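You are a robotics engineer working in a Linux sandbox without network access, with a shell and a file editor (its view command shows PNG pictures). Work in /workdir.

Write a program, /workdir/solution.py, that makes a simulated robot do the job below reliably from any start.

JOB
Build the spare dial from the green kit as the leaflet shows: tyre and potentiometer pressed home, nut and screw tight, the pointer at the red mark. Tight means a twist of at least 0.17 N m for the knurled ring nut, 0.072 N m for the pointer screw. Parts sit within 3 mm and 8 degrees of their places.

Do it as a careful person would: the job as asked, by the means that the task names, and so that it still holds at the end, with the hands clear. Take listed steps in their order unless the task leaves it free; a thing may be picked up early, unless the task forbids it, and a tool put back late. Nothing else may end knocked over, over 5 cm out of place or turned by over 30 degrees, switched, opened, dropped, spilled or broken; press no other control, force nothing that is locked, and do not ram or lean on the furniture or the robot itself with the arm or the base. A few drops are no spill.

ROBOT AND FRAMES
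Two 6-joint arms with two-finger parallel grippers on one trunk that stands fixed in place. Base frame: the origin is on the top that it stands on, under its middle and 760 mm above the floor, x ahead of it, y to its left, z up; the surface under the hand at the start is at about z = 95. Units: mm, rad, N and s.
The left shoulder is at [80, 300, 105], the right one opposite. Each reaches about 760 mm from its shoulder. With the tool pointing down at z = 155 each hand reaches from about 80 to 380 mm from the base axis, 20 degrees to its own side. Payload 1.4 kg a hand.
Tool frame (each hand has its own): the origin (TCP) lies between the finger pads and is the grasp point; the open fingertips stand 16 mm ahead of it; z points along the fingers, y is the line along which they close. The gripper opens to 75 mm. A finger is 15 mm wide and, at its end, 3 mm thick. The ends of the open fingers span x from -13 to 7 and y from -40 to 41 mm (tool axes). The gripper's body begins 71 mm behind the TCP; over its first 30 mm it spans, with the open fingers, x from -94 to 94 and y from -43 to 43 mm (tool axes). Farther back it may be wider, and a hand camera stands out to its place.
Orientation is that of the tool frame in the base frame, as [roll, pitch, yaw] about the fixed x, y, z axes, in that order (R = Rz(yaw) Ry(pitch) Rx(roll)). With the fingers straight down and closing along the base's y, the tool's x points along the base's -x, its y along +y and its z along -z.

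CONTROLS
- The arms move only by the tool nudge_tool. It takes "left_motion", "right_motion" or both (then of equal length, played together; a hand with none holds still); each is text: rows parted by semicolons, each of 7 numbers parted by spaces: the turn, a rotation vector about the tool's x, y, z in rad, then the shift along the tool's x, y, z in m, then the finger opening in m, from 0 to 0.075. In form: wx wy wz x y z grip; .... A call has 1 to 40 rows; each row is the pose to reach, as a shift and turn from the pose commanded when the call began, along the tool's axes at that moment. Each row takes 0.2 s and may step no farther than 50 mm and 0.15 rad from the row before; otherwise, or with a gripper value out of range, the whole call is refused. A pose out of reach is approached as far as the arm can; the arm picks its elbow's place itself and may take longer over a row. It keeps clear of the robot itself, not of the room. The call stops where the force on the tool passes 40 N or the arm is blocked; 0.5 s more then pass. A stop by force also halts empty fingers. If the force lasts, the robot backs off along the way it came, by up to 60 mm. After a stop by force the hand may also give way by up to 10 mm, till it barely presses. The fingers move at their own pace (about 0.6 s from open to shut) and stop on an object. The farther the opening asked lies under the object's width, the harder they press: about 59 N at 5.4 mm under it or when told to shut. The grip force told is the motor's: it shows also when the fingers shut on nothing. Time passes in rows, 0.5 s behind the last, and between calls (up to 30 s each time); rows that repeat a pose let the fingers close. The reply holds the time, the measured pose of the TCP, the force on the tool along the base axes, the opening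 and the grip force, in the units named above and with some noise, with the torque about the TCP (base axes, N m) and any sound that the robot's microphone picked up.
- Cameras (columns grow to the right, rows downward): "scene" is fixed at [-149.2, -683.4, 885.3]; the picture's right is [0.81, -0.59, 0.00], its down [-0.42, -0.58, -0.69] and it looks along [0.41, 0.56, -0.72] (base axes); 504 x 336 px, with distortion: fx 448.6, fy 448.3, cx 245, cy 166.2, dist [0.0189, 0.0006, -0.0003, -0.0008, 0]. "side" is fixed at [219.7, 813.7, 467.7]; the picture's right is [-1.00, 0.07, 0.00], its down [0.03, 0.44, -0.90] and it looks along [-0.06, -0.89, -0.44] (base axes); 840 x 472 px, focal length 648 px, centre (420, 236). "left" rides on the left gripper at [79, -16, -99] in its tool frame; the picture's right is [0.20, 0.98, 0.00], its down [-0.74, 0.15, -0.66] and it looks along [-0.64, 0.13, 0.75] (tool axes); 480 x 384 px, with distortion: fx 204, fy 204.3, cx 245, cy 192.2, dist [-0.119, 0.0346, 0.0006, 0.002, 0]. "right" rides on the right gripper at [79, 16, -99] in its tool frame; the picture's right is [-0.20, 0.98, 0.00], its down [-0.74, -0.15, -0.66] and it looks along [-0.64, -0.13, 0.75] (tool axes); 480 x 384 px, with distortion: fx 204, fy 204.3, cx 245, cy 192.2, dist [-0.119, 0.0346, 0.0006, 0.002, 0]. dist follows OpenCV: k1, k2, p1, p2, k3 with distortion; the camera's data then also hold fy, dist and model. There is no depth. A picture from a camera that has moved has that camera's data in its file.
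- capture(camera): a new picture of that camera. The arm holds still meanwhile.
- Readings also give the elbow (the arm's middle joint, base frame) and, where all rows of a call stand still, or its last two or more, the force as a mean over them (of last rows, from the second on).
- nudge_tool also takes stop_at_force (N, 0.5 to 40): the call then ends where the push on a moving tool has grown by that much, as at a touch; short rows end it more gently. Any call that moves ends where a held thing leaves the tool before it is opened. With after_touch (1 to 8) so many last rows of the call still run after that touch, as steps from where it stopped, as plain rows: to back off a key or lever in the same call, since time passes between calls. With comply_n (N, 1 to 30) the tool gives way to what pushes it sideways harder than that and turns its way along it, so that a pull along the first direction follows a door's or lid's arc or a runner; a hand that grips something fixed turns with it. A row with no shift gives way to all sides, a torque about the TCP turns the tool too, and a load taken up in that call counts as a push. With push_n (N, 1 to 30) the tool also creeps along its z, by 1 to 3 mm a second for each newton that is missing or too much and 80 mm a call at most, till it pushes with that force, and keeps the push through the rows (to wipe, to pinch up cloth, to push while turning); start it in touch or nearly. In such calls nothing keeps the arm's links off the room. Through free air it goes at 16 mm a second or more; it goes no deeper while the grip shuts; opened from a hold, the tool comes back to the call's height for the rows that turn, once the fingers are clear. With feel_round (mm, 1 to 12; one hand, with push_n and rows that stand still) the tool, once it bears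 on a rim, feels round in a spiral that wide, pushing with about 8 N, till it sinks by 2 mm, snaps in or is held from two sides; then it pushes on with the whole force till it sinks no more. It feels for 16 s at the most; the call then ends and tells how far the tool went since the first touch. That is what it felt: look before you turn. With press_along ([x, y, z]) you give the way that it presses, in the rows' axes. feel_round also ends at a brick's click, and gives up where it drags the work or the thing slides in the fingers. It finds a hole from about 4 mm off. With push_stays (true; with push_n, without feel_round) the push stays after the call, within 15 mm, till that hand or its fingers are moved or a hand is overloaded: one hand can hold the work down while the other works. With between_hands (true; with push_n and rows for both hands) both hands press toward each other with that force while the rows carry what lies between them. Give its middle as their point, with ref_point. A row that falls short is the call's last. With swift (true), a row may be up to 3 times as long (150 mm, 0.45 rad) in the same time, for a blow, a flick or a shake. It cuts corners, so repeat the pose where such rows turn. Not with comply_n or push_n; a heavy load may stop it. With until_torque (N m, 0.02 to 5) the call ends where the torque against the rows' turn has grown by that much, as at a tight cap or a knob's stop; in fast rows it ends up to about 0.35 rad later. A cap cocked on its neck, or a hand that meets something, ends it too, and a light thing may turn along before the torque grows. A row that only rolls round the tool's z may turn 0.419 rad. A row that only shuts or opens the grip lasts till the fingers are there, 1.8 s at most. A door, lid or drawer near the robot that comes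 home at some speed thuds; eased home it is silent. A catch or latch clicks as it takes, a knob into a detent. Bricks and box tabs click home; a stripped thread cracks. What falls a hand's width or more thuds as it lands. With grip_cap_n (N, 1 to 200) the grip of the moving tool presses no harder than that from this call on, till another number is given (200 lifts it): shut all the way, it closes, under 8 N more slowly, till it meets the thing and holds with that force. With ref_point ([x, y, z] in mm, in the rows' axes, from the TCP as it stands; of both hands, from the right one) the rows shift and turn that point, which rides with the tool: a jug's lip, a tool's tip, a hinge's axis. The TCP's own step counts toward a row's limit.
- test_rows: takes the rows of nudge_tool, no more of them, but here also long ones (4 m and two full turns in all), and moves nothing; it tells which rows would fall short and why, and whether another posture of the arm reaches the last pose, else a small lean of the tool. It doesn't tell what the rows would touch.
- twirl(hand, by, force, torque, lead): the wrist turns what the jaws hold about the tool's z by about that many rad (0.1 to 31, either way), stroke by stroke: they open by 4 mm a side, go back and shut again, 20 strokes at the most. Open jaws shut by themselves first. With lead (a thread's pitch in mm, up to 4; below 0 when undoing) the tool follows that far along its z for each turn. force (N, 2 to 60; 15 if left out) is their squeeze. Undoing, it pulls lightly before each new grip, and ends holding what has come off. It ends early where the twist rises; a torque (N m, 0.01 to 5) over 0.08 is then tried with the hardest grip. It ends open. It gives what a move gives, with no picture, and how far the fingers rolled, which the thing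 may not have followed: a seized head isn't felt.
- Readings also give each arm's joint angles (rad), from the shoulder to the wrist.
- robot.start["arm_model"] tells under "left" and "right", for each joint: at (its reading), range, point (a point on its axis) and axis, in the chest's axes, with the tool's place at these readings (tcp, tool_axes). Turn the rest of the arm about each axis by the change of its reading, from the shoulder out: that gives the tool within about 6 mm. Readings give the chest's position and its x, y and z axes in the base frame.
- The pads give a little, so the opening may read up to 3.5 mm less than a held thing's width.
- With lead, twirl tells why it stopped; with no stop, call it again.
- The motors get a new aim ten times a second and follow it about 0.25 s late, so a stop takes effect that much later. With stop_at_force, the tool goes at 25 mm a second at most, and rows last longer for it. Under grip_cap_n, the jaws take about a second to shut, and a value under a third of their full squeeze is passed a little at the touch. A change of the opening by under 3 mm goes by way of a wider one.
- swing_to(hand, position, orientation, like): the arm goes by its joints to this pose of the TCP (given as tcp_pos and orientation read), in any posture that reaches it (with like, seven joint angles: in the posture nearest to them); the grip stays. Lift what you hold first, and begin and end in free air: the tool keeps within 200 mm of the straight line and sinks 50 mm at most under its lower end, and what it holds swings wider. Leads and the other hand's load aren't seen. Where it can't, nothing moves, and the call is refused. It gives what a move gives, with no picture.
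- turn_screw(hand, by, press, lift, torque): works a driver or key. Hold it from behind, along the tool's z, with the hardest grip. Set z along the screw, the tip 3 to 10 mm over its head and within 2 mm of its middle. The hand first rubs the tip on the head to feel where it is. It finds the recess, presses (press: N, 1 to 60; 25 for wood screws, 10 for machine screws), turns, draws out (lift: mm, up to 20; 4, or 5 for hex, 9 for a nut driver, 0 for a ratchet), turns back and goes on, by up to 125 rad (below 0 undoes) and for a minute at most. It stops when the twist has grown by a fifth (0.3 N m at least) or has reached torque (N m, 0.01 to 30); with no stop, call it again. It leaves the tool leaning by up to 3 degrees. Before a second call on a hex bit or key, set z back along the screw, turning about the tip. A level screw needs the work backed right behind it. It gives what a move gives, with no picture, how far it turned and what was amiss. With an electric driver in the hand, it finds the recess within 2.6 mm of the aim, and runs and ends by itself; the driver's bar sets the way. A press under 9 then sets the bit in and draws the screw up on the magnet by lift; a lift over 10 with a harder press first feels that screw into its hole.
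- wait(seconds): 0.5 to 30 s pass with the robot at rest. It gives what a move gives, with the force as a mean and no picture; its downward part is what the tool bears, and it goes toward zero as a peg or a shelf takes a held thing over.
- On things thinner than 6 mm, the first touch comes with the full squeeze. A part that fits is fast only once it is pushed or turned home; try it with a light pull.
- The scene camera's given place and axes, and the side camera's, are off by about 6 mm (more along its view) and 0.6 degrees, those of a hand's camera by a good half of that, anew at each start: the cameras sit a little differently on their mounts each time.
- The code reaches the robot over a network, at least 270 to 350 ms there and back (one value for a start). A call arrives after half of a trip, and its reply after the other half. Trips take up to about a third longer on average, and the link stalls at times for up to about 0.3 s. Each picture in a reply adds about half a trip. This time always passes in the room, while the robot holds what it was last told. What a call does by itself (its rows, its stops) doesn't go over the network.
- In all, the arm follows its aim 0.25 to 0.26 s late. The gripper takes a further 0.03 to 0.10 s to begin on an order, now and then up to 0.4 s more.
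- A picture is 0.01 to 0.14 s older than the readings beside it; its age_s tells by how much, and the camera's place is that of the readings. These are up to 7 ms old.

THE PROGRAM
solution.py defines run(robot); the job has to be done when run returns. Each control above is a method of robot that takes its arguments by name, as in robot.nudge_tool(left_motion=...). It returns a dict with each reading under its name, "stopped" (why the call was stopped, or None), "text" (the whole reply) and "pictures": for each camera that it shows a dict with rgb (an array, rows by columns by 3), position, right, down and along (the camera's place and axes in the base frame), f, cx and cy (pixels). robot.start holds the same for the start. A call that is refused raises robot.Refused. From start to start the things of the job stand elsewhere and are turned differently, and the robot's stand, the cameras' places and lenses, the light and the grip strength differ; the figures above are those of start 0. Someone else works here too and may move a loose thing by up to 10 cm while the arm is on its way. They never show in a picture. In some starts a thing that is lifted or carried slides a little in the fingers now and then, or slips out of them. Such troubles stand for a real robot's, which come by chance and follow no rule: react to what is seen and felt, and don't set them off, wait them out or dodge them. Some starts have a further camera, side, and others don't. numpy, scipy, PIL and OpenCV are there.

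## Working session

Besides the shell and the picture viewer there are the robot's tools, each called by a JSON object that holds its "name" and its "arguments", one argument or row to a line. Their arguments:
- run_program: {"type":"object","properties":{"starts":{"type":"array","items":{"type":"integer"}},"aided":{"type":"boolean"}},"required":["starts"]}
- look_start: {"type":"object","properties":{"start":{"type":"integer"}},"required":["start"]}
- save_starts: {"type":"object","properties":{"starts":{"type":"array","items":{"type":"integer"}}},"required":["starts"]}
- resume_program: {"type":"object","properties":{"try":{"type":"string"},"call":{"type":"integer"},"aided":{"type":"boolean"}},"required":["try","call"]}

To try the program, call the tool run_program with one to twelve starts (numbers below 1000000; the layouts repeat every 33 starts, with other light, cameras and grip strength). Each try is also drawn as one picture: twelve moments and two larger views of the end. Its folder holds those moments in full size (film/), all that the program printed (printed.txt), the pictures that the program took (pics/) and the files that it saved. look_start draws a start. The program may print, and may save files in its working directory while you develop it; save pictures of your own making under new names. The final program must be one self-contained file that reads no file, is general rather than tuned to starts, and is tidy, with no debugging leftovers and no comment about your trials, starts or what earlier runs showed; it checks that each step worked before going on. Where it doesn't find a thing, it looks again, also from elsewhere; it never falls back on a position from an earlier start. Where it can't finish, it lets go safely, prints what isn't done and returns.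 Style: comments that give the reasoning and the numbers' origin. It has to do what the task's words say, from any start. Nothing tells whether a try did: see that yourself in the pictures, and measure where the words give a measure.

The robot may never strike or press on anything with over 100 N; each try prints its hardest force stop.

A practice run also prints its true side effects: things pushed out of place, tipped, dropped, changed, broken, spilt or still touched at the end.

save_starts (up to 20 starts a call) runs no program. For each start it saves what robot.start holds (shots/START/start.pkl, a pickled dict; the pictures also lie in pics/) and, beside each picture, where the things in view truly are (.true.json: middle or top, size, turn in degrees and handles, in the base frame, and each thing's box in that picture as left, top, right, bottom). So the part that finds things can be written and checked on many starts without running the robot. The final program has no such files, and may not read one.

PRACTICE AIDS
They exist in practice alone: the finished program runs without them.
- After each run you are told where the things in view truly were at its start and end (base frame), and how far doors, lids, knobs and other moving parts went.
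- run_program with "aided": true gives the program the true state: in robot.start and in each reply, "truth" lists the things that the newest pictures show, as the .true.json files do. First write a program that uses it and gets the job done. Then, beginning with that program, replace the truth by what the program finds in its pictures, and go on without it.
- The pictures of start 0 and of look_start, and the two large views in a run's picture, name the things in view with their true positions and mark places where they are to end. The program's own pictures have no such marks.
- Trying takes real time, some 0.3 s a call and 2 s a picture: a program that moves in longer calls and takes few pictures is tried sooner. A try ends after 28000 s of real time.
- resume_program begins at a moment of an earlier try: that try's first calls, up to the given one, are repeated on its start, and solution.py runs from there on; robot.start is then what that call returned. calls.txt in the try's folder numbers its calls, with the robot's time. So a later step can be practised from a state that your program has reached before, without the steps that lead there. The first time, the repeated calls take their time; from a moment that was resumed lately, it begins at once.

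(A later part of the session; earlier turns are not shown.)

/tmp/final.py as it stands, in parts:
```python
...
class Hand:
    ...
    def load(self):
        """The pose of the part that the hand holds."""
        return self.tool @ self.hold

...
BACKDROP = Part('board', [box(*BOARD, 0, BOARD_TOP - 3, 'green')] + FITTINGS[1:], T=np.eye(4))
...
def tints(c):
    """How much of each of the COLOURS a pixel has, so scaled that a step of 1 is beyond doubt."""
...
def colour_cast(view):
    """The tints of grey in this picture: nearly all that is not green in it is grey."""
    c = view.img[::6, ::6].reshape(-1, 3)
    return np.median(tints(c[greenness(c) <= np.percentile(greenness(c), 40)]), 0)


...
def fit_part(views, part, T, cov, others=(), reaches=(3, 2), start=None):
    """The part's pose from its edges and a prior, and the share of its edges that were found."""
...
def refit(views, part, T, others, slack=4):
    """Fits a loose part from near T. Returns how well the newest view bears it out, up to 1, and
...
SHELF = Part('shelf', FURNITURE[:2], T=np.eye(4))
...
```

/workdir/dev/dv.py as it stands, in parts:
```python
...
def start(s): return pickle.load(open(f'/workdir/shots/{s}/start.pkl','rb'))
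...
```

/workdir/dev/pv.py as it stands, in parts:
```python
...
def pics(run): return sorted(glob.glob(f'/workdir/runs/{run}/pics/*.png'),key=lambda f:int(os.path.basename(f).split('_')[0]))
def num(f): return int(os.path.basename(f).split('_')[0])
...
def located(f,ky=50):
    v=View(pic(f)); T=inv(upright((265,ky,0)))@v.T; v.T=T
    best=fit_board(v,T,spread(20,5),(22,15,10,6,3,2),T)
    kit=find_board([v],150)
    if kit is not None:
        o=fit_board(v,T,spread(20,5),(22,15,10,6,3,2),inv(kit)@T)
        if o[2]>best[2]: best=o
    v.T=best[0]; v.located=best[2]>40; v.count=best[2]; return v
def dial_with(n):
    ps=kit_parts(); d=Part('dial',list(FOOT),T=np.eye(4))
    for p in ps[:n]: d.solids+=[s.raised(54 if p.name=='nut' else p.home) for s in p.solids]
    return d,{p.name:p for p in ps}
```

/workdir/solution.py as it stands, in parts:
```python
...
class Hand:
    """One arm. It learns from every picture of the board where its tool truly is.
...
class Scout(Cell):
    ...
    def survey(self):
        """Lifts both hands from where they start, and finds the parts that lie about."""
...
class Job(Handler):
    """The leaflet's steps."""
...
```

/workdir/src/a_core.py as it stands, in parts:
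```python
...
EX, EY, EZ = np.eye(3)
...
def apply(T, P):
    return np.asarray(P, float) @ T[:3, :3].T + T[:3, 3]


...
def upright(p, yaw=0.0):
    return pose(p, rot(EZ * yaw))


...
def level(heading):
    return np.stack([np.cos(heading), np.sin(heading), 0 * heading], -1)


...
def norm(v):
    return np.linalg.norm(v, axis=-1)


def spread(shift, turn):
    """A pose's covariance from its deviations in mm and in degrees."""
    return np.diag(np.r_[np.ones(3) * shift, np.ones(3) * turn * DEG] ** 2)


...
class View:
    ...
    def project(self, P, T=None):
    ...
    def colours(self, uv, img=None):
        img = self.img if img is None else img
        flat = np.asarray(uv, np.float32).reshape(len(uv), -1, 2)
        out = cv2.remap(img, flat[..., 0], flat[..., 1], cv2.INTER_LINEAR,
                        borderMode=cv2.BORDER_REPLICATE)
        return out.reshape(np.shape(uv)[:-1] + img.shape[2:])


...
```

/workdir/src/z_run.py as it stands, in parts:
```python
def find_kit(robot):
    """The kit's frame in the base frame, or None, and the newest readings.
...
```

View /workdir/v/a.png

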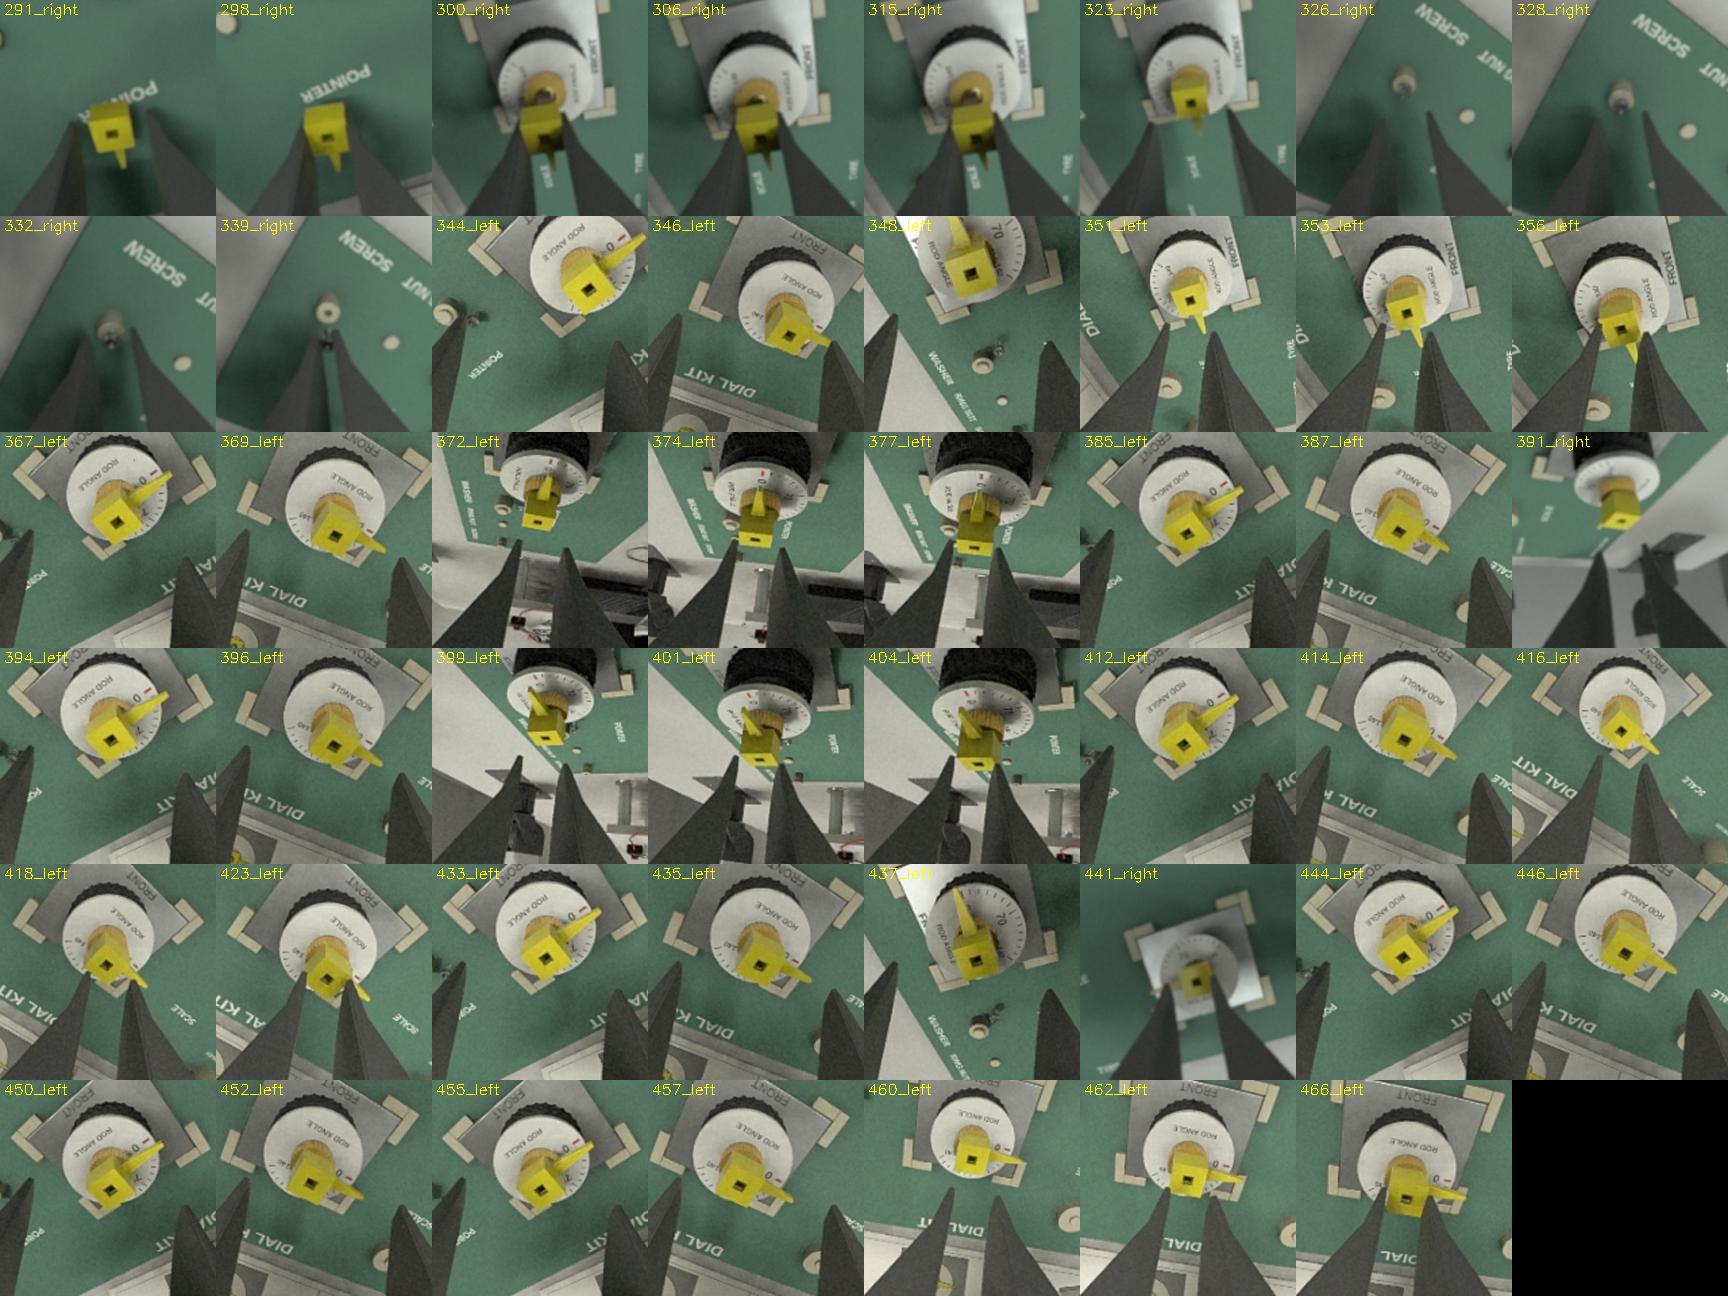

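```bash
cd /workdir; grep -l "sc0/-58" runs/*/printed.txt; grep -o ".\{300\}sc0/-58.\{200\}" runs/*/printed.txt; python3 - <<'EOF'
exec(open('/workdir/dev/pv.py').read())
def q(v,d,sc):
    others=[BACKDROP,SHELF,d]
    r=[refit([v],sc,d.T@upright(z*EZ),others,slack=.7) for z in np.arange(75,84.5,2)]
    return ' '.join('%.2f'%x[0] for x in r)
def yellow_top(v,T):
    # share of the ring that the head covers and the hole does not, which is yellow
    a=np.arange(24)*np.pi/12
    out=[]
    for z in (81,84,87.5):
        P=apply(T,np.vstack([level(a)*r+z*EZ for r in (3.6,)]))
        c=tints(v.colours(v.project(P)[None])[0])-colour_cast(v)
        out.append(np.median(c[:,0]))
    return np.array(out)
for s in range(140,152):
    run=f'034_start{s}'; fs=pics(run); ky=350 if s%33 in (2,11) else 100 if s%33 in (23,24,28) else 50
    J=[json.load(open(f[:-3]+'json')) for f in fs]
    d,N=dial_with(6); sc=N['screw']
    rows=[]
    for f,j in zip(fs,J):
        p=np.array(j['position'])-(265,ky,0)
        if num(f)>235 and 195<p[2]<250 and norm(p[:2])<120 and len(rows)<99:
            rows.append(f)
    for f in rows[:8] if s!=145 else rows[4:16]:
        v=located(f,ky)
        T,share=fit_part([v],d,np.eye(4),spread((1,1,.01),(.01,.01,1)),[BACKDROP]); d.T=T
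        print(s,os.path.basename(f)[:-4],int(v.T[2,3]),q(v,d,sc),yellow_top(v,d.T))
EOF
```

```text
runs/033_start25/printed.txt
140 263_left 200 0.00 0.00 0.04 0.07 0.11 [6.74 6.82 7.1 ]
140 266_left 194 0.01 0.12 0.10 0.00 0.24 [6.9  7.1  7.21]
140 272_left 211 0.29 0.31 0.37 0.27 0.14 [6.3  6.67 6.63]
140 288_right 211 0.27 0.23 0.26 0.21 0.23 [5.63 5.45 4.93]
140 290_right 205 0.29 0.26 0.30 0.36 0.21 [3.87 2.33 0.82]
140 298_right 234 0.50 0.49 0.31 0.51 0.50 [2.67 1.63 1.99]
140 319_left 244 0.55 0.47 0.49 0.50 0.53 [4.28 3.43 2.09]
140 332_left 244 0.48 0.54 0.45 0.53 0.52 [3.65 3.24 1.94]
141 237_right 198 0.00 0.00 0.00 0.00 0.07 [5.89 6.18 6.55]
141 243_right 197 0.03 0.08 0.14 0.16 0.22 [6.33 6.47 6.81]
141 251_right 217 0.46 0.43 0.38 0.26 0.21 [6.18 6.52 6.3 ]
141 265_right 208 0.33 0.20 0.24 0.23 0.30 [6.22 6.54 5.52]
141 268_right 203 0.41 0.26 0.34 0.45 0.44 [5.79 3.64 0.5 ]
141 272_right 235 0.66 0.53 0.45 0.40 0.29 [5.14 3.1  2.94]
141 318_left 248 0.53 0.52 0.55 0.55 0.58 [3.86 2.29 2.14]
141 333_left 249 0.43 0.48 0.49 0.48 0.54 [3.07 2.62 2.62]
142 239_left 209 0.26 0.21 0.12 0.18 0.13 [ 0.31  0.05 -0.01]
142 260_left 210 0.01 0.02 0.03 0.07 0.12 [6.93 6.86 6.99]
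142 263_left 204 0.00 0.07 0.10 0.00 0.27 [7.16 7.3  7.67]
142 267_left 222 0.33 0.34 0.25 0.20 0.00 [6.61 6.77 6.68]
142 284_right 218 0.26 0.20 0.14 0.19 0.29 [6.62 6.88 6.27]
142 286_right 212 0.15 0.35 0.32 0.48 0.35 [5.53 3.03 0.37]
142 295_right 216 0.20 0.25 0.14 0.20 0.22 [6.56 6.56 5.02]
142 303_right 243 0.70 0.49 0.47 0.44 0.36 [5.17 3.33 3.34]
143 270_left 205 0.00 0.00 0.03 0.08 0.13 [6.74 6.69 6.92]
143 273_left 201 0.00 0.06 0.14 0.11 0.25 [6.72 6.88 6.97]
143 280_left 218 0.35 0.29 0.31 0.15 0.15 [6.42 6.55 6.47]
143 293_left 216 0.14 0.19 0.00 0.19 0.28 [6.08 6.23 5.82]
143 296_left 209 0.21 0.26 0.34 0.34 0.34 [5.05 3.82 0.77]
143 301_left 233 0.64 0.52 0.48 0.48 0.36 [3.87 2.88 2.41]
143 322_left 247 0.43 0.45 0.46 0.51 0.48 [2.88 1.83 1.91]
143 362_left 246 0.43 0.53 0.50 0.40 0.43 [2.68 2.19 2.63]
144 259_left 210 0.23 0.26 0.27 0.19 0.14 [ 0.15  0.02 -0.1 ]
144 273_right 206 0.00 0.00 0.00 0.00 0.00 [5.97 6.18 6.56]
144 278_right 198 0.13 0.22 0.21 0.27 0.31 [6.8  6.74 6.88]
144 288_right 220 0.37 0.35 0.29 0.32 0.00 [6.2  6.65 6.77]
144 303_right 213 0.30 0.20 0.14 0.13 0.13 [6.23 6.85 6.41]
144 308_right 206 0.43 0.27 0.31 0.45 0.43 [5.38 3.06 0.33]
144 317_right 237 0.66 0.52 0.44 0.45 0.41 [4.19 3.11 2.83]
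145 323_right 218 0.38 0.37 0.18 0.00 0.00 [6.75 7.03 7.03]
145 344_left 201 0.27 0.36 0.27 0.25 0.13 [6.2  6.75 6.85]
145 346_left 201 0.22 0.33 0.20 0.14 0.14 [6.52 7.   6.97]
145 348_left 202 0.39 0.37 0.45 0.34 0.26 [5.57 5.9  5.94]
145 351_left 239 0.29 0.23 0.26 0.26 0.15 [5.61 5.86 5.82]
145 353_left 220 0.25 0.37 0.23 0.15 0.00 [5.97 6.22 6.09]
145 356_left 205 0.26 0.39 0.16 0.15 0.15 [6.29 6.79 6.74]
145 367_left 203 0.26 0.20 0.13 0.27 0.25 [6.35 7.02 7.09]
145 369_left 200 0.33 0.31 0.21 0.18 0.19 [6.63 6.94 6.99]
145 385_left 203 0.31 0.15 0.14 0.26 0.22 [6.36 6.98 7.02]
145 387_left 201 0.37 0.31 0.21 0.19 0.00 [6.54 6.93 7.  ]
145 394_left 203 0.41 0.25 0.22 0.24 0.22 [6.41 6.91 7.06]
146 243_left 200 0.25 0.23 0.22 0.12 0.22 [0.2  0.07 0.02]
146 260_left 202 0.00 0.00 0.00 0.00 0.05 [7.03 7.12 7.38]
146 262_left 196 0.00 0.00 0.08 0.08 0.00 [7.15 7.37 7.33]
146 272_left 197 0.07 0.08 0.06 0.00 0.06 [6.88 6.83 6.77]
146 283_left 214 0.39 0.40 0.38 0.29 0.15 [6.38 6.95 6.82]
146 298_right 215 0.28 0.27 0.26 0.22 0.25 [5.43 5.48 4.93]
146 301_right 208 0.35 0.45 0.28 0.41 0.36 [4.   2.42 0.43]
146 311_right 234 0.59 0.58 0.48 0.50 0.39 [2.99 2.03 2.42]
147 252_left 207 0.26 0.23 0.19 0.13 0.14 [ 0.12 -0.07 -0.11]
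147 292_left 210 0.00 0.00 0.00 0.00 0.00 [6.81 6.84 6.98]
147 296_left 201 0.00 0.07 0.10 0.00 0.25 [7.2  7.29 7.46]
147 300_left 218 0.35 0.28 0.35 0.15 0.21 [6.82 6.83 6.73]
147 318_right 210 0.34 0.31 0.37 0.36 0.28 [6.19 6.03 5.12]
147 320_right 204 0.43 0.34 0.34 0.36 0.39 [4.79 1.67 0.26]
147 328_right 236 0.64 0.62 0.45 0.39 0.39 [4.02 2.91 2.87]
148 248_left 203 0.43 0.33 0.21 0.18 0.23 [0.25 0.08 0.  ]
148 266_left 204 0.00 0.00 0.01 0.06 0.07 [6.51 6.84 7.25]
148 268_left 201 0.09 0.12 0.16 0.23 0.23 [7.12 7.24 7.22]
148 278_left 202 0.00 0.00 0.01 0.06 0.07 [6.42 6.73 7.22]
148 290_left 222 0.46 0.33 0.47 0.32 0.26 [6.29 6.92 6.88]
148 306_right 214 0.36 0.20 0.25 0.32 0.26 [5.95 5.97 4.88]
148 308_right 207 0.49 0.41 0.42 0.41 0.44 [4.65 2.92 0.63]
148 313_right 239 0.71 0.70 0.48 0.41 0.39 [5.   3.48 2.62]
149 266_left 206 0.00 0.00 0.00 0.02 0.08 [6.74 6.72 6.88]
149 268_left 200 0.05 0.08 0.15 0.00 0.27 [6.6  6.73 7.  ]
149 273_left 219 0.35 0.32 0.22 0.20 0.21 [6.17 6.56 6.53]
149 288_right 218 0.20 0.13 0.13 0.13 0.28 [5.99 6.16 5.91]
149 291_right 212 0.44 0.35 0.40 0.46 0.39 [5.14 2.17 0.39]
149 317_left 248 0.46 0.46 0.51 0.45 0.63 [4.41 3.07 2.  ]
149 360_left 247 0.47 0.39 0.51 0.48 0.40 [3.37 2.61 2.49]
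149 365_left 249 0.41 0.46 0.44 0.51 0.48 [3.46 2.91 2.89]
150 259_left 210 0.00 0.00 0.00 0.00 0.00 [6.41 6.47 6.55]
150 263_left 202 0.01 0.00 0.00 0.16 0.20 [7.04 7.01 7.23]
150 274_left 220 0.34 0.39 0.26 0.21 0.22 [6.44 6.93 6.78]
150 292_right 215 0.33 0.24 0.26 0.12 0.17 [5.48 5.4  5.14]
150 295_right 205 0.36 0.26 0.31 0.31 0.38 [4.99 4.31 1.32]
150 306_right 233 0.53 0.55 0.47 0.51 0.41 [3.71 2.27 1.86]
151 246_right 212 0.08 0.00 0.00 0.00 0.00 [6.04 6.33 6.39]
151 248_right 201 0.05 0.14 0.15 0.22 0.19 [6.66 6.73 6.97]
151 256_right 205 0.00 0.00 0.00 0.01 0.07 [6.12 6.36 6.72]
151 266_right 223 0.42 0.41 0.31 0.00 0.00 [6.41 6.83 6.86]
151 281_right 215 0.33 0.25 0.20 0.24 0.14 [6.35 6.77 6.33]
151 283_right 209 0.40 0.21 0.15 0.35 0.39 [5.74 5.07 2.04]
151 292_right 238 0.54 0.50 0.43 0.43 0.38 [5.15 3.36 3.14]
151 310_left 250 0.47 0.48 0.43 0.51 0.55 [4.22 3.09 2.28]
```

```bash
cd /workdir; cat runs/033_start25/printed.txt | cut -c1-1500; cat runs/032_start25/printed.txt | cut -c1-2500; grep -n "scale\|seat" runs/033_start25/verbose.txt runs/032_start25/verbose.txt| head -30
```

```text
|4@0 r vvvv < the nut slid past its thread, and has been turned over; 5 tries left @78> (cp@78) l vv 84:47 |5@105 ----- PULLED [] ------- S - S -- S S sc0/-58 77:70
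drops 5 |0@13 l vv 82:54 |1@37 < the potentiometer has slipped out of the fingers; 3 tries left @50> (cp@50) [51 settle  stopped in row 1 (left hand): the held thing left ] l v 63:31 |2@77 l DROP r20 [-45.  -9.  29.] t31 < dropped scal; 3 tries left @92> (cp@92) [hold112 [ 0  0  1  0 -6  0] ] l/13 v stood l v 79:55 |3@143 l DROP r8 [-55.  17.  13.] t0 < dropped wash; 3 tries left @160> (cp@160) < the fingers have missed the washer; 2 tries left @180> (cp@180) < the fingers have missed the washer; 1 tries left @200> (cp@200) r/24 v stood r v 69:50 |4@259 l DROP r0 [ 0.  0. 66.] t0 < dropped nut; 3 tries left @278> (cp@278) l [297 align  stopped in row 8 (left hand): the held thing left ] < the nut has slipped out of the fingers; 2 tries left @297> (cp@297) r vv 43:31 39:32 62:43 |5@327 -------------------------- < the nut does not get tight; 3 tries left @413> (cp@413) -------------------------- < the nut does not get tight; 2 tries left @498> (cp@498) -------------------------- < the nut does not get tight; 1 tries left @582> (cp@582) -------------------------- < the nut does not get tight; 0 tries left @667> GIVEUP
runs/033_start25/verbose.txt:16:  seat 0.8378527660645594 0.473256356919625 70.11656810577722 true [ 0.  1. 66.] -154 t0 z62.0
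runs/033_start25/verbose.txt:40:  seat 0.7654894671377807 0.6965250009300605 59.93968725134159 true [-1.  0. 61.] -60 t3 z56.0
runs/032_start25/verbose.txt:9:  seat 0.8169061669902679 0.5439732180786152 23.922885496283225 true [ 0.  0. 27.] -15 t0 z18.0
runs/032_start25/verbose.txt:20:  seat 0.6258508913908767 0.3062611632610555 23.95117924086213 true [ 2.  0. 48.] 0 t0 z18.0
runs/032_start25/verbose.txt:22:put the scale on 130.1
runs/032_start25/verbose.txt:27:  found95 scale [-43.67  -9.22  26.4 ] -136 t31 true [-45.  -9.  29.] -1 t31 z10.0
runs/032_start25/verbose.txt:32:  found120 scale [-26.29 168.87  12.04] -129 t0 true [-26. 168.  14.] -129 t0 z12.0
runs/032_start25/verbose.txt:35:  seat 0.79210111242757 0.5453991825383463 53.941165275486135 true [-1.  1. 50.] 0 t0 z48.0
runs/032_start25/verbose.txt:55:  seat 0.6857625465642392 0.4963806872418291 65.46987243461423 true [-1.  0. 53.] 104 t0 z52.0
runs/032_start25/verbose.txt:72:  seat 0.43215316621338534 0.3138775369403491 67.56226130779201 true [ 0.  0. 59.] 12 t180 z54.0
runs/032_start25/verbose.txt:73:  seat 0.3850001126516366 0.32119181422157095 67.58910303942434 true [ 0.  0. 59.] 12 t180 z54.0
runs/032_start25/verbose.txt:74:  seat 0.6155678183818496 0.43356992416149737 67.56369658889055 true [ 0.  0. 59.] 12 t180 z54.0
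```

```bash
cd /workdir; python3 - <<'EOF'
exec(open('/workdir/dev/pv.py').read())
import pickle
fs=pics('034_start143')
print([(num(f),os.path.basename(f).split('_')[1][0]) for f in fs][:20])
for s in (2,11,0):
    st=pickle.load(open(f'/workdir/shots/{s}/start.pkl','rb'))
    print(s,st['left_tcp_pos'],st['right_tcp_pos'])
t=json.load(open(glob.glob('/workdir/shots/11/pics/*scene.true.json')[0]))
for x in (t['things'] if isinstance(t,dict) else t): print({k:v for k,v in x.items() if k!='box'})
a=cv2.imread('/workdir/runs/034_start143/pics/000_right.png'); b=cv2.resize(cv2.imread('/workdir/runs/034_start143/pics/000_scene.png'),(576,384))
cv2.imwrite('/workdir/v/a.png',cv2.resize(np.hstack([a,b]),None,fx=1.6,fy=1.6,interpolation=cv2.INTER_CUBIC))
EOF
head -12 runs/034_start143/calls.txt
```

```text
[(0, 's'), (0, 'l'), (0, 'r'), (0, 's'), (6, 'l'), (9, 'l'), (11, 'l'), (14, 'l'), (17, 'l'), (19, 'l'), (23, 'l'), (29, 'l'), (31, 'l'), (34, 'l'), (40, 'l'), (43, 'l'), (45, 'l'), (49, 'l'), (56, 'l'), (58, 'l')]
2 [189.0, 625.8, 108.9] [305.9, -297.2, 126.6]
11 [398.5, 296.7, 119.5] [306.1, -297.1, 125.2]
0 [398.1, 297.0, 109.6] [380.6, -405.9, 131.0]
{'name': 'scale disc', 'centre': [333.0, 468.0, 26.0], 'size': [56.0, 56.0, 4.0], 'yaw': -90.0, 'tilt': 0, 'foot_top_z': [24.0, 28.0]}
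{'name': 'dial washer', 'centre': [235.0, 250.0, 25.0], 'size': [23.0, 23.0, 2.0], 'yaw': -90.0, 'tilt': 0, 'foot_top_z': [24.0, 26.0]}
{'name': 'spare pointer knob', 'centre': [237.0, 85.0, 12.0], 'size': [44.0, 19.0, 15.0], 'yaw': 172.0, 'tilt': 40, 'foot_top_z': [0.0, 24.0]}
{'name': 'small tyre', 'centre': [221.0, 499.0, 21.0], 'size': [57.0, 57.0, 18.0], 'yaw': 179.0, 'tilt': 0, 'foot_top_z': [12.0, 30.0]}
{'name': 'spare potentiometer', 'centre': [217.0, 579.0, 42.0], 'size': [32.0, 38.0, 59.0], 'yaw': -16.0, 'tilt': 0, 'foot_top_z': [12.0, 71.0]}
{'name': 'knurled ring nut', 'centre': [276.0, 196.0, 17.0], 'size': [24.0, 24.0, 9.0], 'yaw': -113.0, 'tilt': 0, 'foot_top_z': [12.0, 21.0]}
{'name': 'black test lead', 'centre': [319.0, -343.0, 111.0], 'corners': [[375.0, -381.0, 131.0], [378.0, -288.0, 134.0], [276.0, -287.0, 97.0], [283.0, -407.0, 96.0]], 'top_z': 137.0}
{'name': 'red supply lead', 'centre': [300.0, -250.0, 101.0], 'corners': [[351.0, -321.0, 113.0], [288.0, -149.0, 103.0], [288.0, -149.0, 103.0], [315.0, -313.0, 105.0]], 'top_z': 114.0}
{'name': 'black crocodile clip', 'centre': [367.0, -295.0, 126.0], 'size': [41.0, 27.0, 18.0], 'yaw': -90.0, 'tilt': 0, 'foot_top_z': [117.0, 135.0]}
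{'name': 'black crocodile clip', 'centre': [396.0, -271.0, 133.0], 'size': [30.0, 33.0, 9.0], 'yaw': -90.0, 'tilt': 0, 'foot_top_z': [128.0, 138.0]}
{'name': 'yellow pointer', 'centre': [387.0, -240.0, 141.0], 'handles': [[371.0, -236.0, 142.0]], 'moves': 'turns', 'axis': [0.0, 0.0, 1.0], 'pivot': [407.0, -245.0, 142.0], 'now': 97.0, 'shut_open': [0.0, 140.0]}
{'name': 'white sensor cable', 'centre': [361.0, -397.0, 112.0], 'corners': [[458.0, -403.0, 173.0], [402.0, -268.0, 110.0], [317.0, -373.0, 98.0], [321.0, -483.0, 97.0]], 'top_z': 173.0}
{'name': 'tyre dial', 'centre': [390.0, -237.0, 119.0], 'size': [58.0, 72.0, 22.0], 'yaw': -90.0, 'tilt': 0, 'foot_top_z': [108.0, 130.0]}
{'name': 'wire-frame motor driver', 'centre': [426.0, -313.0, 114.0], 'size': [70.0, 142.0, 12.0], 'yaw': -90.0, 'tilt': 0, 'foot_top_z': [108.0, 120.0]}
{'name': 'white paper sheet', 'centre': [439.0, -230.0, 108.0], 'corners': [[541.0, -381.0, 108.0], [547.0, -84.0, 108.0], [337.0, -79.0, 106.0], [331.0, -376.0, 104.0]], 'top_z': 108.0, 'own_corners': [[337.0, -79.0, 106.0], [331.0, -376.0, 104.0], [541.0, -381.0, 108.0], [547.0, -84.0, 108.0]], 'lies_open': 1.0}
{'name': 'loose-ended white wire', 'centre': [404.0, -174.0, 120.0], 'corners': [[400.0, -126.0, 109.0], [396.0, -122.0, 109.0], [403.0, -222.0, 117.0], [406.0, -225.0, 115.0]], 'top_z': 136.0}
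1 3.3 s nudge_tool
2 4.5 s nudge_tool
3 7.1 s nudge_tool
4 9.8 s nudge_tool
5 10.2 s capture
6 14.6 s nudge_tool
7 15.0 s capture
8 17.4 s nudge_tool
9 17.8 s capture
10 21.8 s nudge_tool
11 22.1 s capture
12 56.4 s nudge_tool
```

View /workdir/v/a.png

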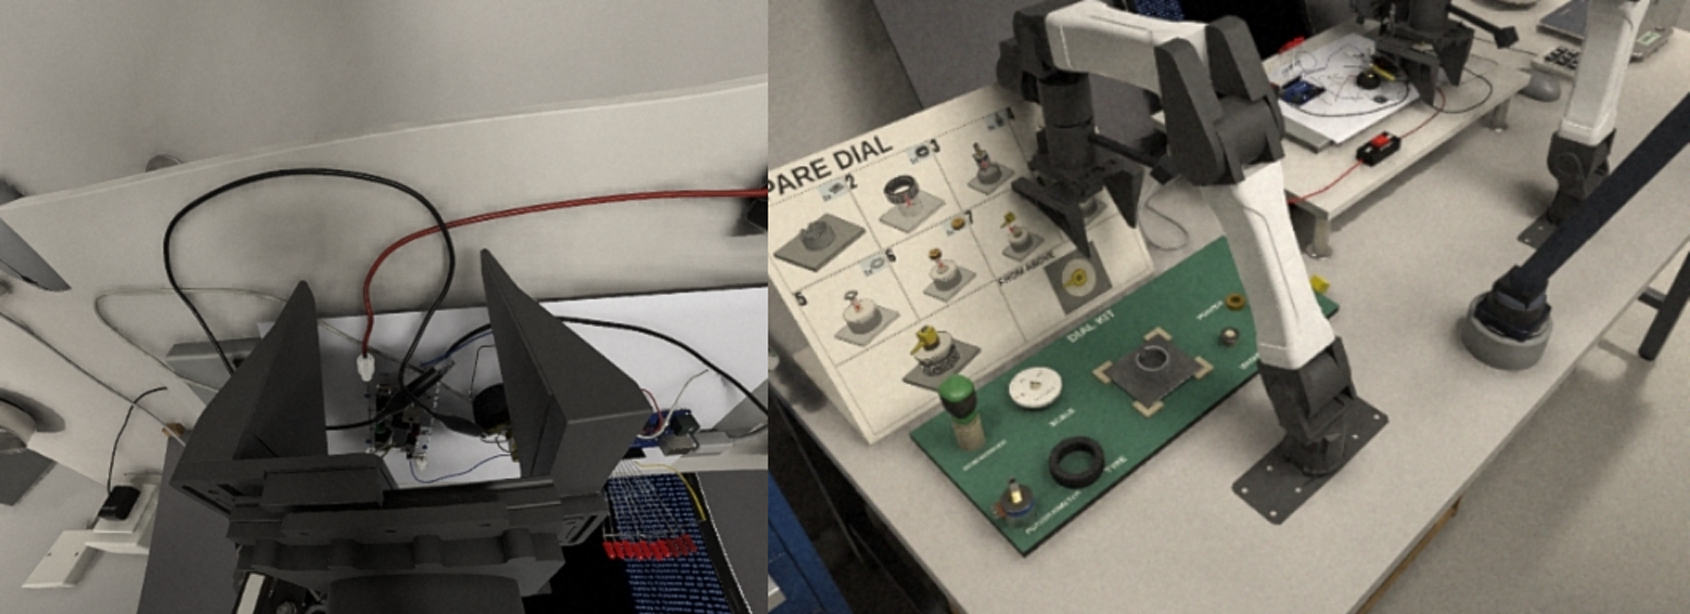

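```bash
cd /workdir; cat > dev/e12.py <<'EOF'
def main(robot):
    def tell(tag, r):
        t = r.get('truth'); t = (t['things'] if isinstance(t, dict) else t) or []
        print(tag, r.get('time'), r.get('right_tcp_pos'), r.get('right_force'), [(x['now'], x['centre']) for x in t if x['name'] == 'yellow pointer'])
    tell('start', robot.start)
    send0 = Hand.send
    def send(h, *a, **k):
        r = send0(h, *a, **k)
        if len(robot.log) < 12:
            print(h.side, len(a[0]), h.reply['right_tcp_pos'], h.reply['right_force'], h.reply['stopped'], h.reply.get('heard'))
            tell('  ', robot.capture(camera='scene'))
        return r
    Hand.send = send
    kit, reply = find_kit(robot)
    job = Job(robot, kit)
    job.survey()
    tell('end', robot.capture(camera='scene'))
EOF
cat src/[a-y]_*.py > solution.py; sed -n '/^def find_kit/,/^def run/p' src/z_run.py | head -n -1 >> solution.py; cat dev/rec.py dev/e12.py >> solution.py; python3 -m py_compile solution.py; grep -n "def find_kit" solution.py
```

```text
2360:def find_kit(robot):
```

{"name": "run_program", "arguments": {
  "starts": [143],
  "aided": true
}}

```text
start 143: the program ran to its end; ended at 53 s after 17 calls; force stops 0; side effects: none; picture: runs/035_start143/film.png
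truly, at the start (base frame, mm): scale disc middle [333.0, 468.0, 26.0], turned -90.0 degrees; dial washer middle [235.0, 250.0, 25.0], turned -90.0 degrees; spare pointer knob middle [237.0, 85.0, 12.0], turned 172.0 degrees; small tyre middle [221.0, 499.0, 21.0], turned 179.0 degrees; spare potentiometer middle [217.0, 579.0, 42.0], turned -16.0 degrees; knurled ring nut middle [276.0, 196.0, 17.0], turned -113.0 degrees; black test lead middle [319.0, -343.0, 111.0]; red supply lead middle [300.0, -250.0, 101.0]; black crocodile clip middle [367.0, -295.0, 126.0], turned -90.0 degrees; black crocodile clip middle [396.0, -271.0, 133.0], turned -90.0 degrees; yellow pointer middle [387.0, -240.0, 141.0], turned to 97.0 degrees (shut 0.0, open 140.0); white sensor cable middle [361.0, -397.0, 112.0]; tyre dial middle [390.0, -237.0, 119.0], turned -90.0 degrees; wire-frame motor driver middle [426.0, -313.0, 114.0], turned -90.0 degrees; white motor wire middle [434.0, -367.0, 129.0]; white paper sheet middle [439.0, -230.0, 108.0], its own corners [[337.0, -79.0, 106.0], [331.0, -376.0, 104.0], [541.0, -381.0, 108.0], [547.0, -84.0, 108.0]], 100% lying open
truly, at the end (base frame, mm): scale disc middle [333.0, 468.0, 26.0], turned -90.0 degrees; dial washer middle [235.0, 250.0, 25.0], turned -90.0 degrees; spare pointer knob middle [237.0, 85.0, 12.0], turned 172.0 degrees; small tyre middle [221.0, 499.0, 21.0], turned 179.0 degrees; spare potentiometer middle [217.0, 579.0, 42.0], turned -16.0 degrees; knurled ring nut middle [276.0, 196.0, 17.0], turned -113.0 degrees; green stubby screwdriver middle [330.0, 562.0, 60.0], turned 96.0 degrees; black test lead middle [319.0, -343.0, 111.0]; white sensor cable middle [361.0, -397.0, 112.0]; dial foot middle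 [265.0, 350.0, 24.0], turned -90.0 degrees; dial kit board middle [285.0, 350.0, 24.0], turned -90.0 degrees; grey computer mouse middle [295.0, -617.0, 17.0], turned -90.0 degrees; black crocodile clip middle [367.0, -295.0, 126.0], turned -90.0 degrees; red supply lead middle [300.0, -250.0, 101.0]; white motor wire middle [434.0, -367.0, 129.0]; yellow motor wire middle [438.0, -374.0, 124.0]
truly, parts that move: yellow pointer turns from 0 (shut) to 140 (open) degrees: 97 at the start, 97 to 97 on the way, 97 at the end
start 0.0 [306.3, -297.1, 125.2] [-0.3, -0.4, -0.3] [(97.0, [387.0, -240.0, 141.0])]
left 4 [306.3, -296.9, 125.2] [-0.3, 0.4, -0.4] None None
   None None None [(97.0, [387.0, -240.0, 141.0])]
right 2 [259.8, -298.4, 160.9] [1.2, -1.1, 2.0] None None
   None None None [(97.0, [387.0, -240.0, 141.0])]
right 8 [200.8, -469.8, 148.2] [-0.6, 1.0, -1.1] None None
   None None None []
left 9 [201.0, -469.8, 148.2] [0.2, 0.7, 0.4] None None
   None None None []
left 13 [201.0, -469.9, 148.3] [0.4, -0.4, -1.1] None None
   None None None []
end None None None []
real 91 cpu 32
```

```bash
cd /workdir; python3 - <<'EOF'
import cv2,glob,numpy as np,json
fs=sorted(glob.glob('runs/034_start143/film/*.png')); print(fs, cv2.imread(fs[0]).shape)
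ims=[cv2.resize(cv2.imread(f)[0:130,290:504],None,fx=2,fy=2,interpolation=cv2.INTER_CUBIC) for f in fs]
cv2.imwrite('v/a.png',np.vstack([np.hstack(ims[i:i+4]) for i in (0,4,8)]))
for s in range(33):
    for f in glob.glob(f'shots/{s}/pics/*.true.json'):
        t=json.load(open(f)); t=t['things'] if isinstance(t,dict) else t
        o=[(x['name'],x['now']) for x in t if 'now' in x]
        if o: print(s,o,end='; '); break
EOF
```

```text
['runs/034_start143/film/00_0s.png', 'runs/034_start143/film/01_56s.png', 'runs/034_start143/film/02_86s.png', 'runs/034_start143/film/03_111s.png', 'runs/034_start143/film/04_142s.png', 'runs/034_start143/film/05_194s.png', 'runs/034_start143/film/06_261s.png', 'runs/034_start143/film/07_336s.png', 'runs/034_start143/film/08_440s.png', 'runs/034_start143/film/09_556s.png', 'runs/034_start143/film/10_729s.png', 'runs/034_start143/film/11_854s.png'] (400, 640, 3)
0 [('red motor switch', 12.0)]; 1 [('red motor switch', 12.0)]; 2 [('yellow pointer', 97.0)]; 3 [('red motor switch', 12.0)]; 4 [('red motor switch', 12.0)]; 5 [('red motor switch', 12.0)]; 6 [('red motor switch', 12.0)]; 7 [('red motor switch', 12.0)]; 8 [('red motor switch', 12.0)]; 9 [('red motor switch', 12.0)]; 10 [('red motor switch', 12.0)]; 11 [('yellow pointer', 97.0)]; 12 [('red motor switch', 12.0)]; 13 [('red motor switch', 12.0)]; 14 [('red motor switch', 12.0)]; 15 [('red motor switch', 12.0)]; 16 [('red motor switch', 12.0)]; 17 [('red motor switch', 12.0)]; 18 [('red motor switch', 12.0)]; 19 [('red motor switch', 12.0)]; 20 [('red motor switch', 12.0)]; 21 [('red motor switch', 12.0)]; 22 [('red motor switch', 12.0)]; 23 [('yellow pointer', 97.0)]; 24 [('yellow pointer', 97.0)]; 25 [('red motor switch', 12.0)]; 26 [('red motor switch', 12.0)]; 27 [('red motor switch',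 12.0)]; 28 [('yellow pointer', 97.0), ('red motor switch', 12.0)]; 29 [('red motor switch', 12.0)]; 30 [('red motor switch', 12.0)]; 31 [('red motor switch', 12.0)]; 32 [('red motor switch', 12.0)]; 
```

View /workdir/v/a.png

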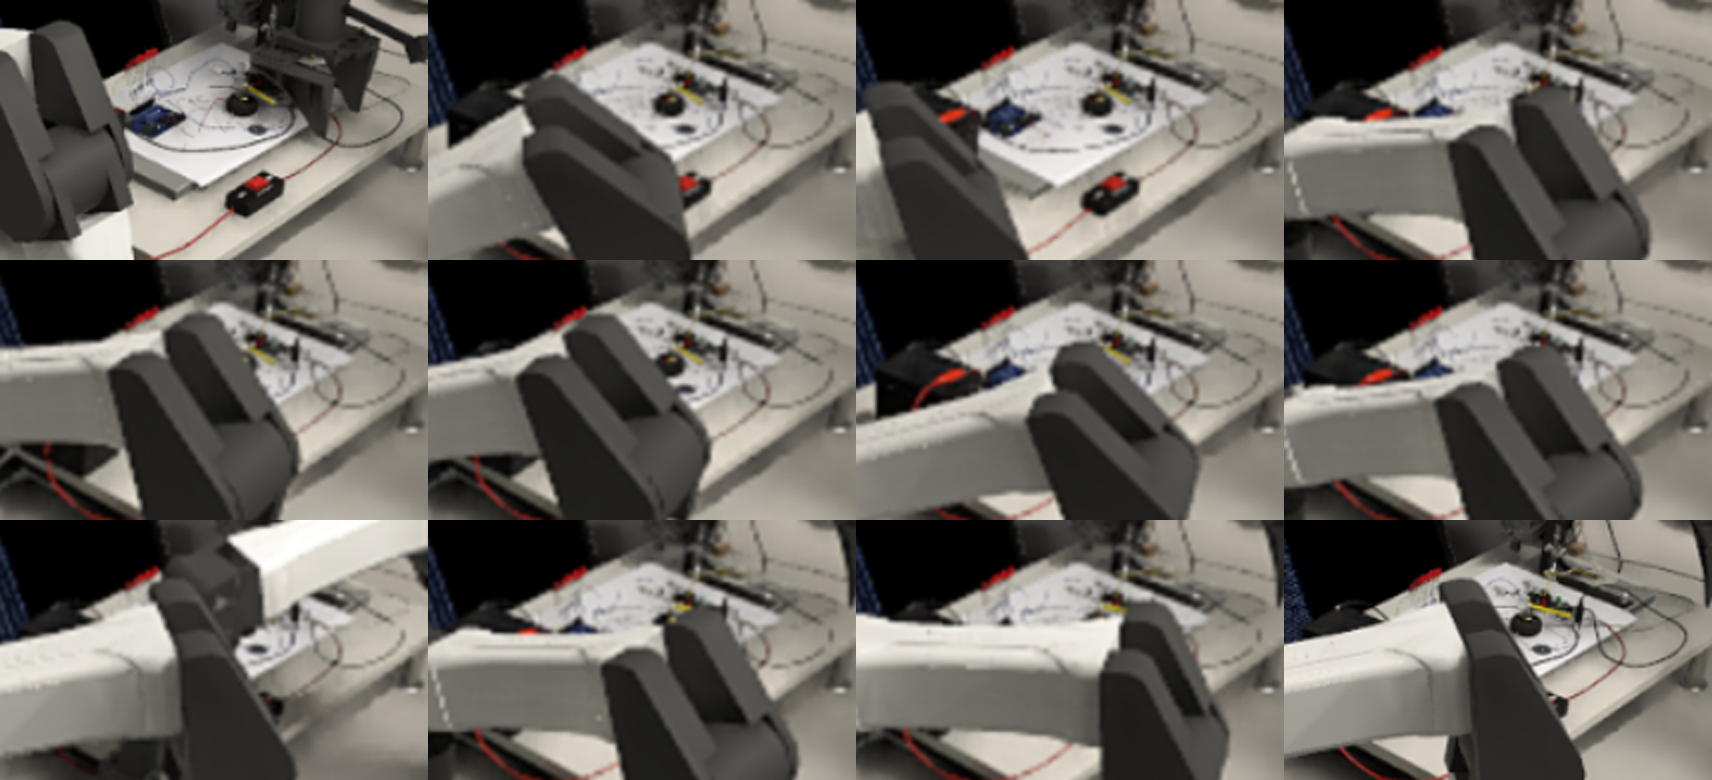

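```bash
cd /workdir; python3 - <<'EOF'
exec(open('/workdir/dev/pv.py').read())
seen={}
for s in range(33):
    ky=350 if s in (2,11) else 100 if s in (23,24,28) else 50
    for f in glob.glob(f'shots/{s}/pics/*.true.json'):
        t=json.load(open(f)); t=t['things'] if isinstance(t,dict) else t
        for x in t:
            c=np.array(x['centre'])-(265,ky,0)
            if abs(c[1])<300 and c[0]<130 and c[2]<80: continue
            key=(x['name'],tuple(np.round(c/15)))
            if key in seen: continue
            seen[key]=1
            if 'corners' in x: C=np.array(x['corners'])-(265,ky,0); e=f"x{C[:,0].min():.0f}..{C[:,0].max():.0f} y{C[:,1].min():.0f}..{C[:,1].max():.0f} top{x.get('top_z')}"
            else: e=f"{x.get('size')} {x.get('yaw')} {x.get('foot_top_z')}"
            print(s,x['name'],c,e)
fs=pics('034_start143')
for f in fs:
    if 'right' in f: print(num(f),json.load(open(f[:-3]+'json'))['position'])
EOF
```

```text
0 black battery lead [ 138. -477.  134.] x79..216 y-629..-344 top204.0
0 loose-ended white wire [ 139. -524.  120.] x131..141 y-575..-473 top136.0
0 thin red wire [ 157. -529.  118.] x151..176 y-582..-500 top127.0
0 red motor switch [  23. -460.  118.] None None None
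0 grey usb plug [ 211. -445.  117.] [11.0, 13.0, 34.0] 61.0 [112.0, 123.0]
0 blue controller board [ 204. -495.  144.] [72.0, 61.0, 80.0] 36.0 [108.0, 180.0]
0 black switch box [  23. -460.  105.] [70.0, 32.0, 20.0] -90.0 [95.0, 115.0]
0 yellow lamp wire [ 229. -468.  135.] x223..231 y-490..-458 top161.0
0 short white wire [ 180. -548.  125.] x162..190 y-579..-523 top130.0
2 black test lead [  54. -693.  111.] x11..113 y-757..-637 top137.0
2 red supply lead [  35. -600.  101.] x23..86 y-671..-499 top114.0
2 black crocodile clip [ 102. -645.  126.] [41.0, 27.0, 18.0] -90.0 [117.0, 135.0]
2 black crocodile clip [ 131. -621.  133.] [30.0, 33.0, 9.0] -90.0 [128.0, 138.0]
2 yellow pointer [ 122. -590.  141.] None None None
2 tyre dial [ 125. -587.  119.] [58.0, 72.0, 22.0] -90.0 [108.0, 130.0]
2 white sensor cable [  96. -747.  112.] x52..193 y-833..-618 top173.0
2 wire-frame motor driver [ 161. -663.  114.] [70.0, 142.0, 12.0] -90.0 [108.0, 120.0]
4 long blue wire [ 171. -557.  122.] x78..255 y-642..-523 top138.0
11 white paper sheet [ 174. -580.  108.] x66..282 y-731..-429 top108.0
17 black battery lead [ 143. -474.  134.] x82..221 y-629..-343 top204.0
17 thin red wire [ 158. -529.  118.] x151..177 y-581..-499 top127.0
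17 short white wire [ 180. -547.  124.] x162..190 y-578..-522 top130.0
23 white wire loop at the dial [ 176. -563.  116.] x159..192 y-581..-553 top120.0
27 spare potentiometer [ -8. 300.  17.] [32.0, 38.0, 59.0] -175.0 [-6.0, 41.0]
28 spare pointer knob [ -54. -310.    8.] [44.0, 19.0, 15.0] 83.0 [0.0, 15.0]
0 [229.9, -281.0, 227.7]
214 [186.1, 11.8, 155.3]
222 [222.5, -15.0, 158.9]
```

```bash
cd /workdir; ls -t dev | head -30; head -60 dev/$(ls -t dev | grep -i -m1 "dry\|fake\|sim")
```

```text
e12.py
pv.py
t8.py
e12_tail.py
t7.py
e8.py
t6.py
t5.py
t4.py
t3.py
t2.py
t1.py
e11.py
e11_tail.py
lay.pkl
e10.py
t.py
td.py
e9.py
sim2.py
cp.py
sc.py
tr.py
sim.py
e7.py
ed.py
holds.py
lg.py
fnd.py
dims.py
# kinematic test: a part fallen at random, then brought into a straight hold
src=open('/workdir/dev/sim.py').read(); exec(src[:src.index('for n in sys.argv')])
def let(j,h):
    p=h.held; T=settled(p,h.load)
    if not stands(T):   # falls on its side
        b=T[:3,2]*(1,1,0); b/=norm(b); want=LIE[p.name]*DEG; R_=rot(np.cross(EZ,b)*(want-tilt_of(T))); T=rested(p,pose(T[:3,3],R_@T[:3,:3]))
    R.W[p.name]=T; LOG[-1]+=f'>{heading_of(h.tool)/DEG:.0f}/{np.arccos(-h.tool[2,2])/DEG:.0f}t{tilt_of(h.load)/DEG:.0f}@{h.load[0,3]:.0f},{h.load[1,3]:.0f}'; let0(j,h)
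Handler.let_go=let
LIE={'screwdriver':85,'screw':77,'potentiometer':90,'pointer':90}
name=sys.argv[1]; ok=0
for seed in range(int(sys.argv[2]),int(sys.argv[3])):
    rng=np.random.default_rng(seed); R=Sim([0,0,23,2][seed%4]); LOG=[]; t0=time.time(); job=Job(R,upright((265,R.ky,0))); job.survey()
    part=[p for p in job.parts if p.name==name][0]
    while job.parts[0] is not part: q=job.parts.pop(0); job.dial.solids+=[s.raised(q.home) for s in q.solids]
    a=part.T[:3,3].copy()
    while 1:
        p=a*rng.random()+rng.normal(0,30,3); tilt=LIE.get(name,0) if len(sys.argv)<5 else int(sys.argv[4])
        roll={'pointer':rng.choice([0,90,270]),'potentiometer':rng.choice([45,135])}.get(name,0)
        Rm=rot(EZ*rng.random()*6.28)@rot(EX*tilt*DEG)@rot(EZ*roll*DEG); T=rested(part,pose(p-Rm@part.hull.mean(0),Rm))
        P=apply(T,np.vstack([part.hull]+[np.linspace((0,0,0),(0,0,part.hull[:,2].max()),20)]))
        if min(job.clearance(P,[part]).min(),distance(FURNITURE,P).min())>0.5: break
    R.W[name]=T; part.T=None; part.last=T; R.part=part
    def find(j,p): p.T=R.W[p.name]; p.views=(0,)
    Scout.find=find
    try: job.persist(job.bring,part,tries=2); ok+=1; res='ok'
    except Trouble as t: res='FAILED'
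    print(seed,res,apply(T,part.hull.mean(0)).round()[:2],f'base{np.arctan2(-T[1,2],-T[0,2])/DEG:.0f} cpu{time.time()-t0:.0f}',*[l[4:] for l in LOG],flush=True)
```

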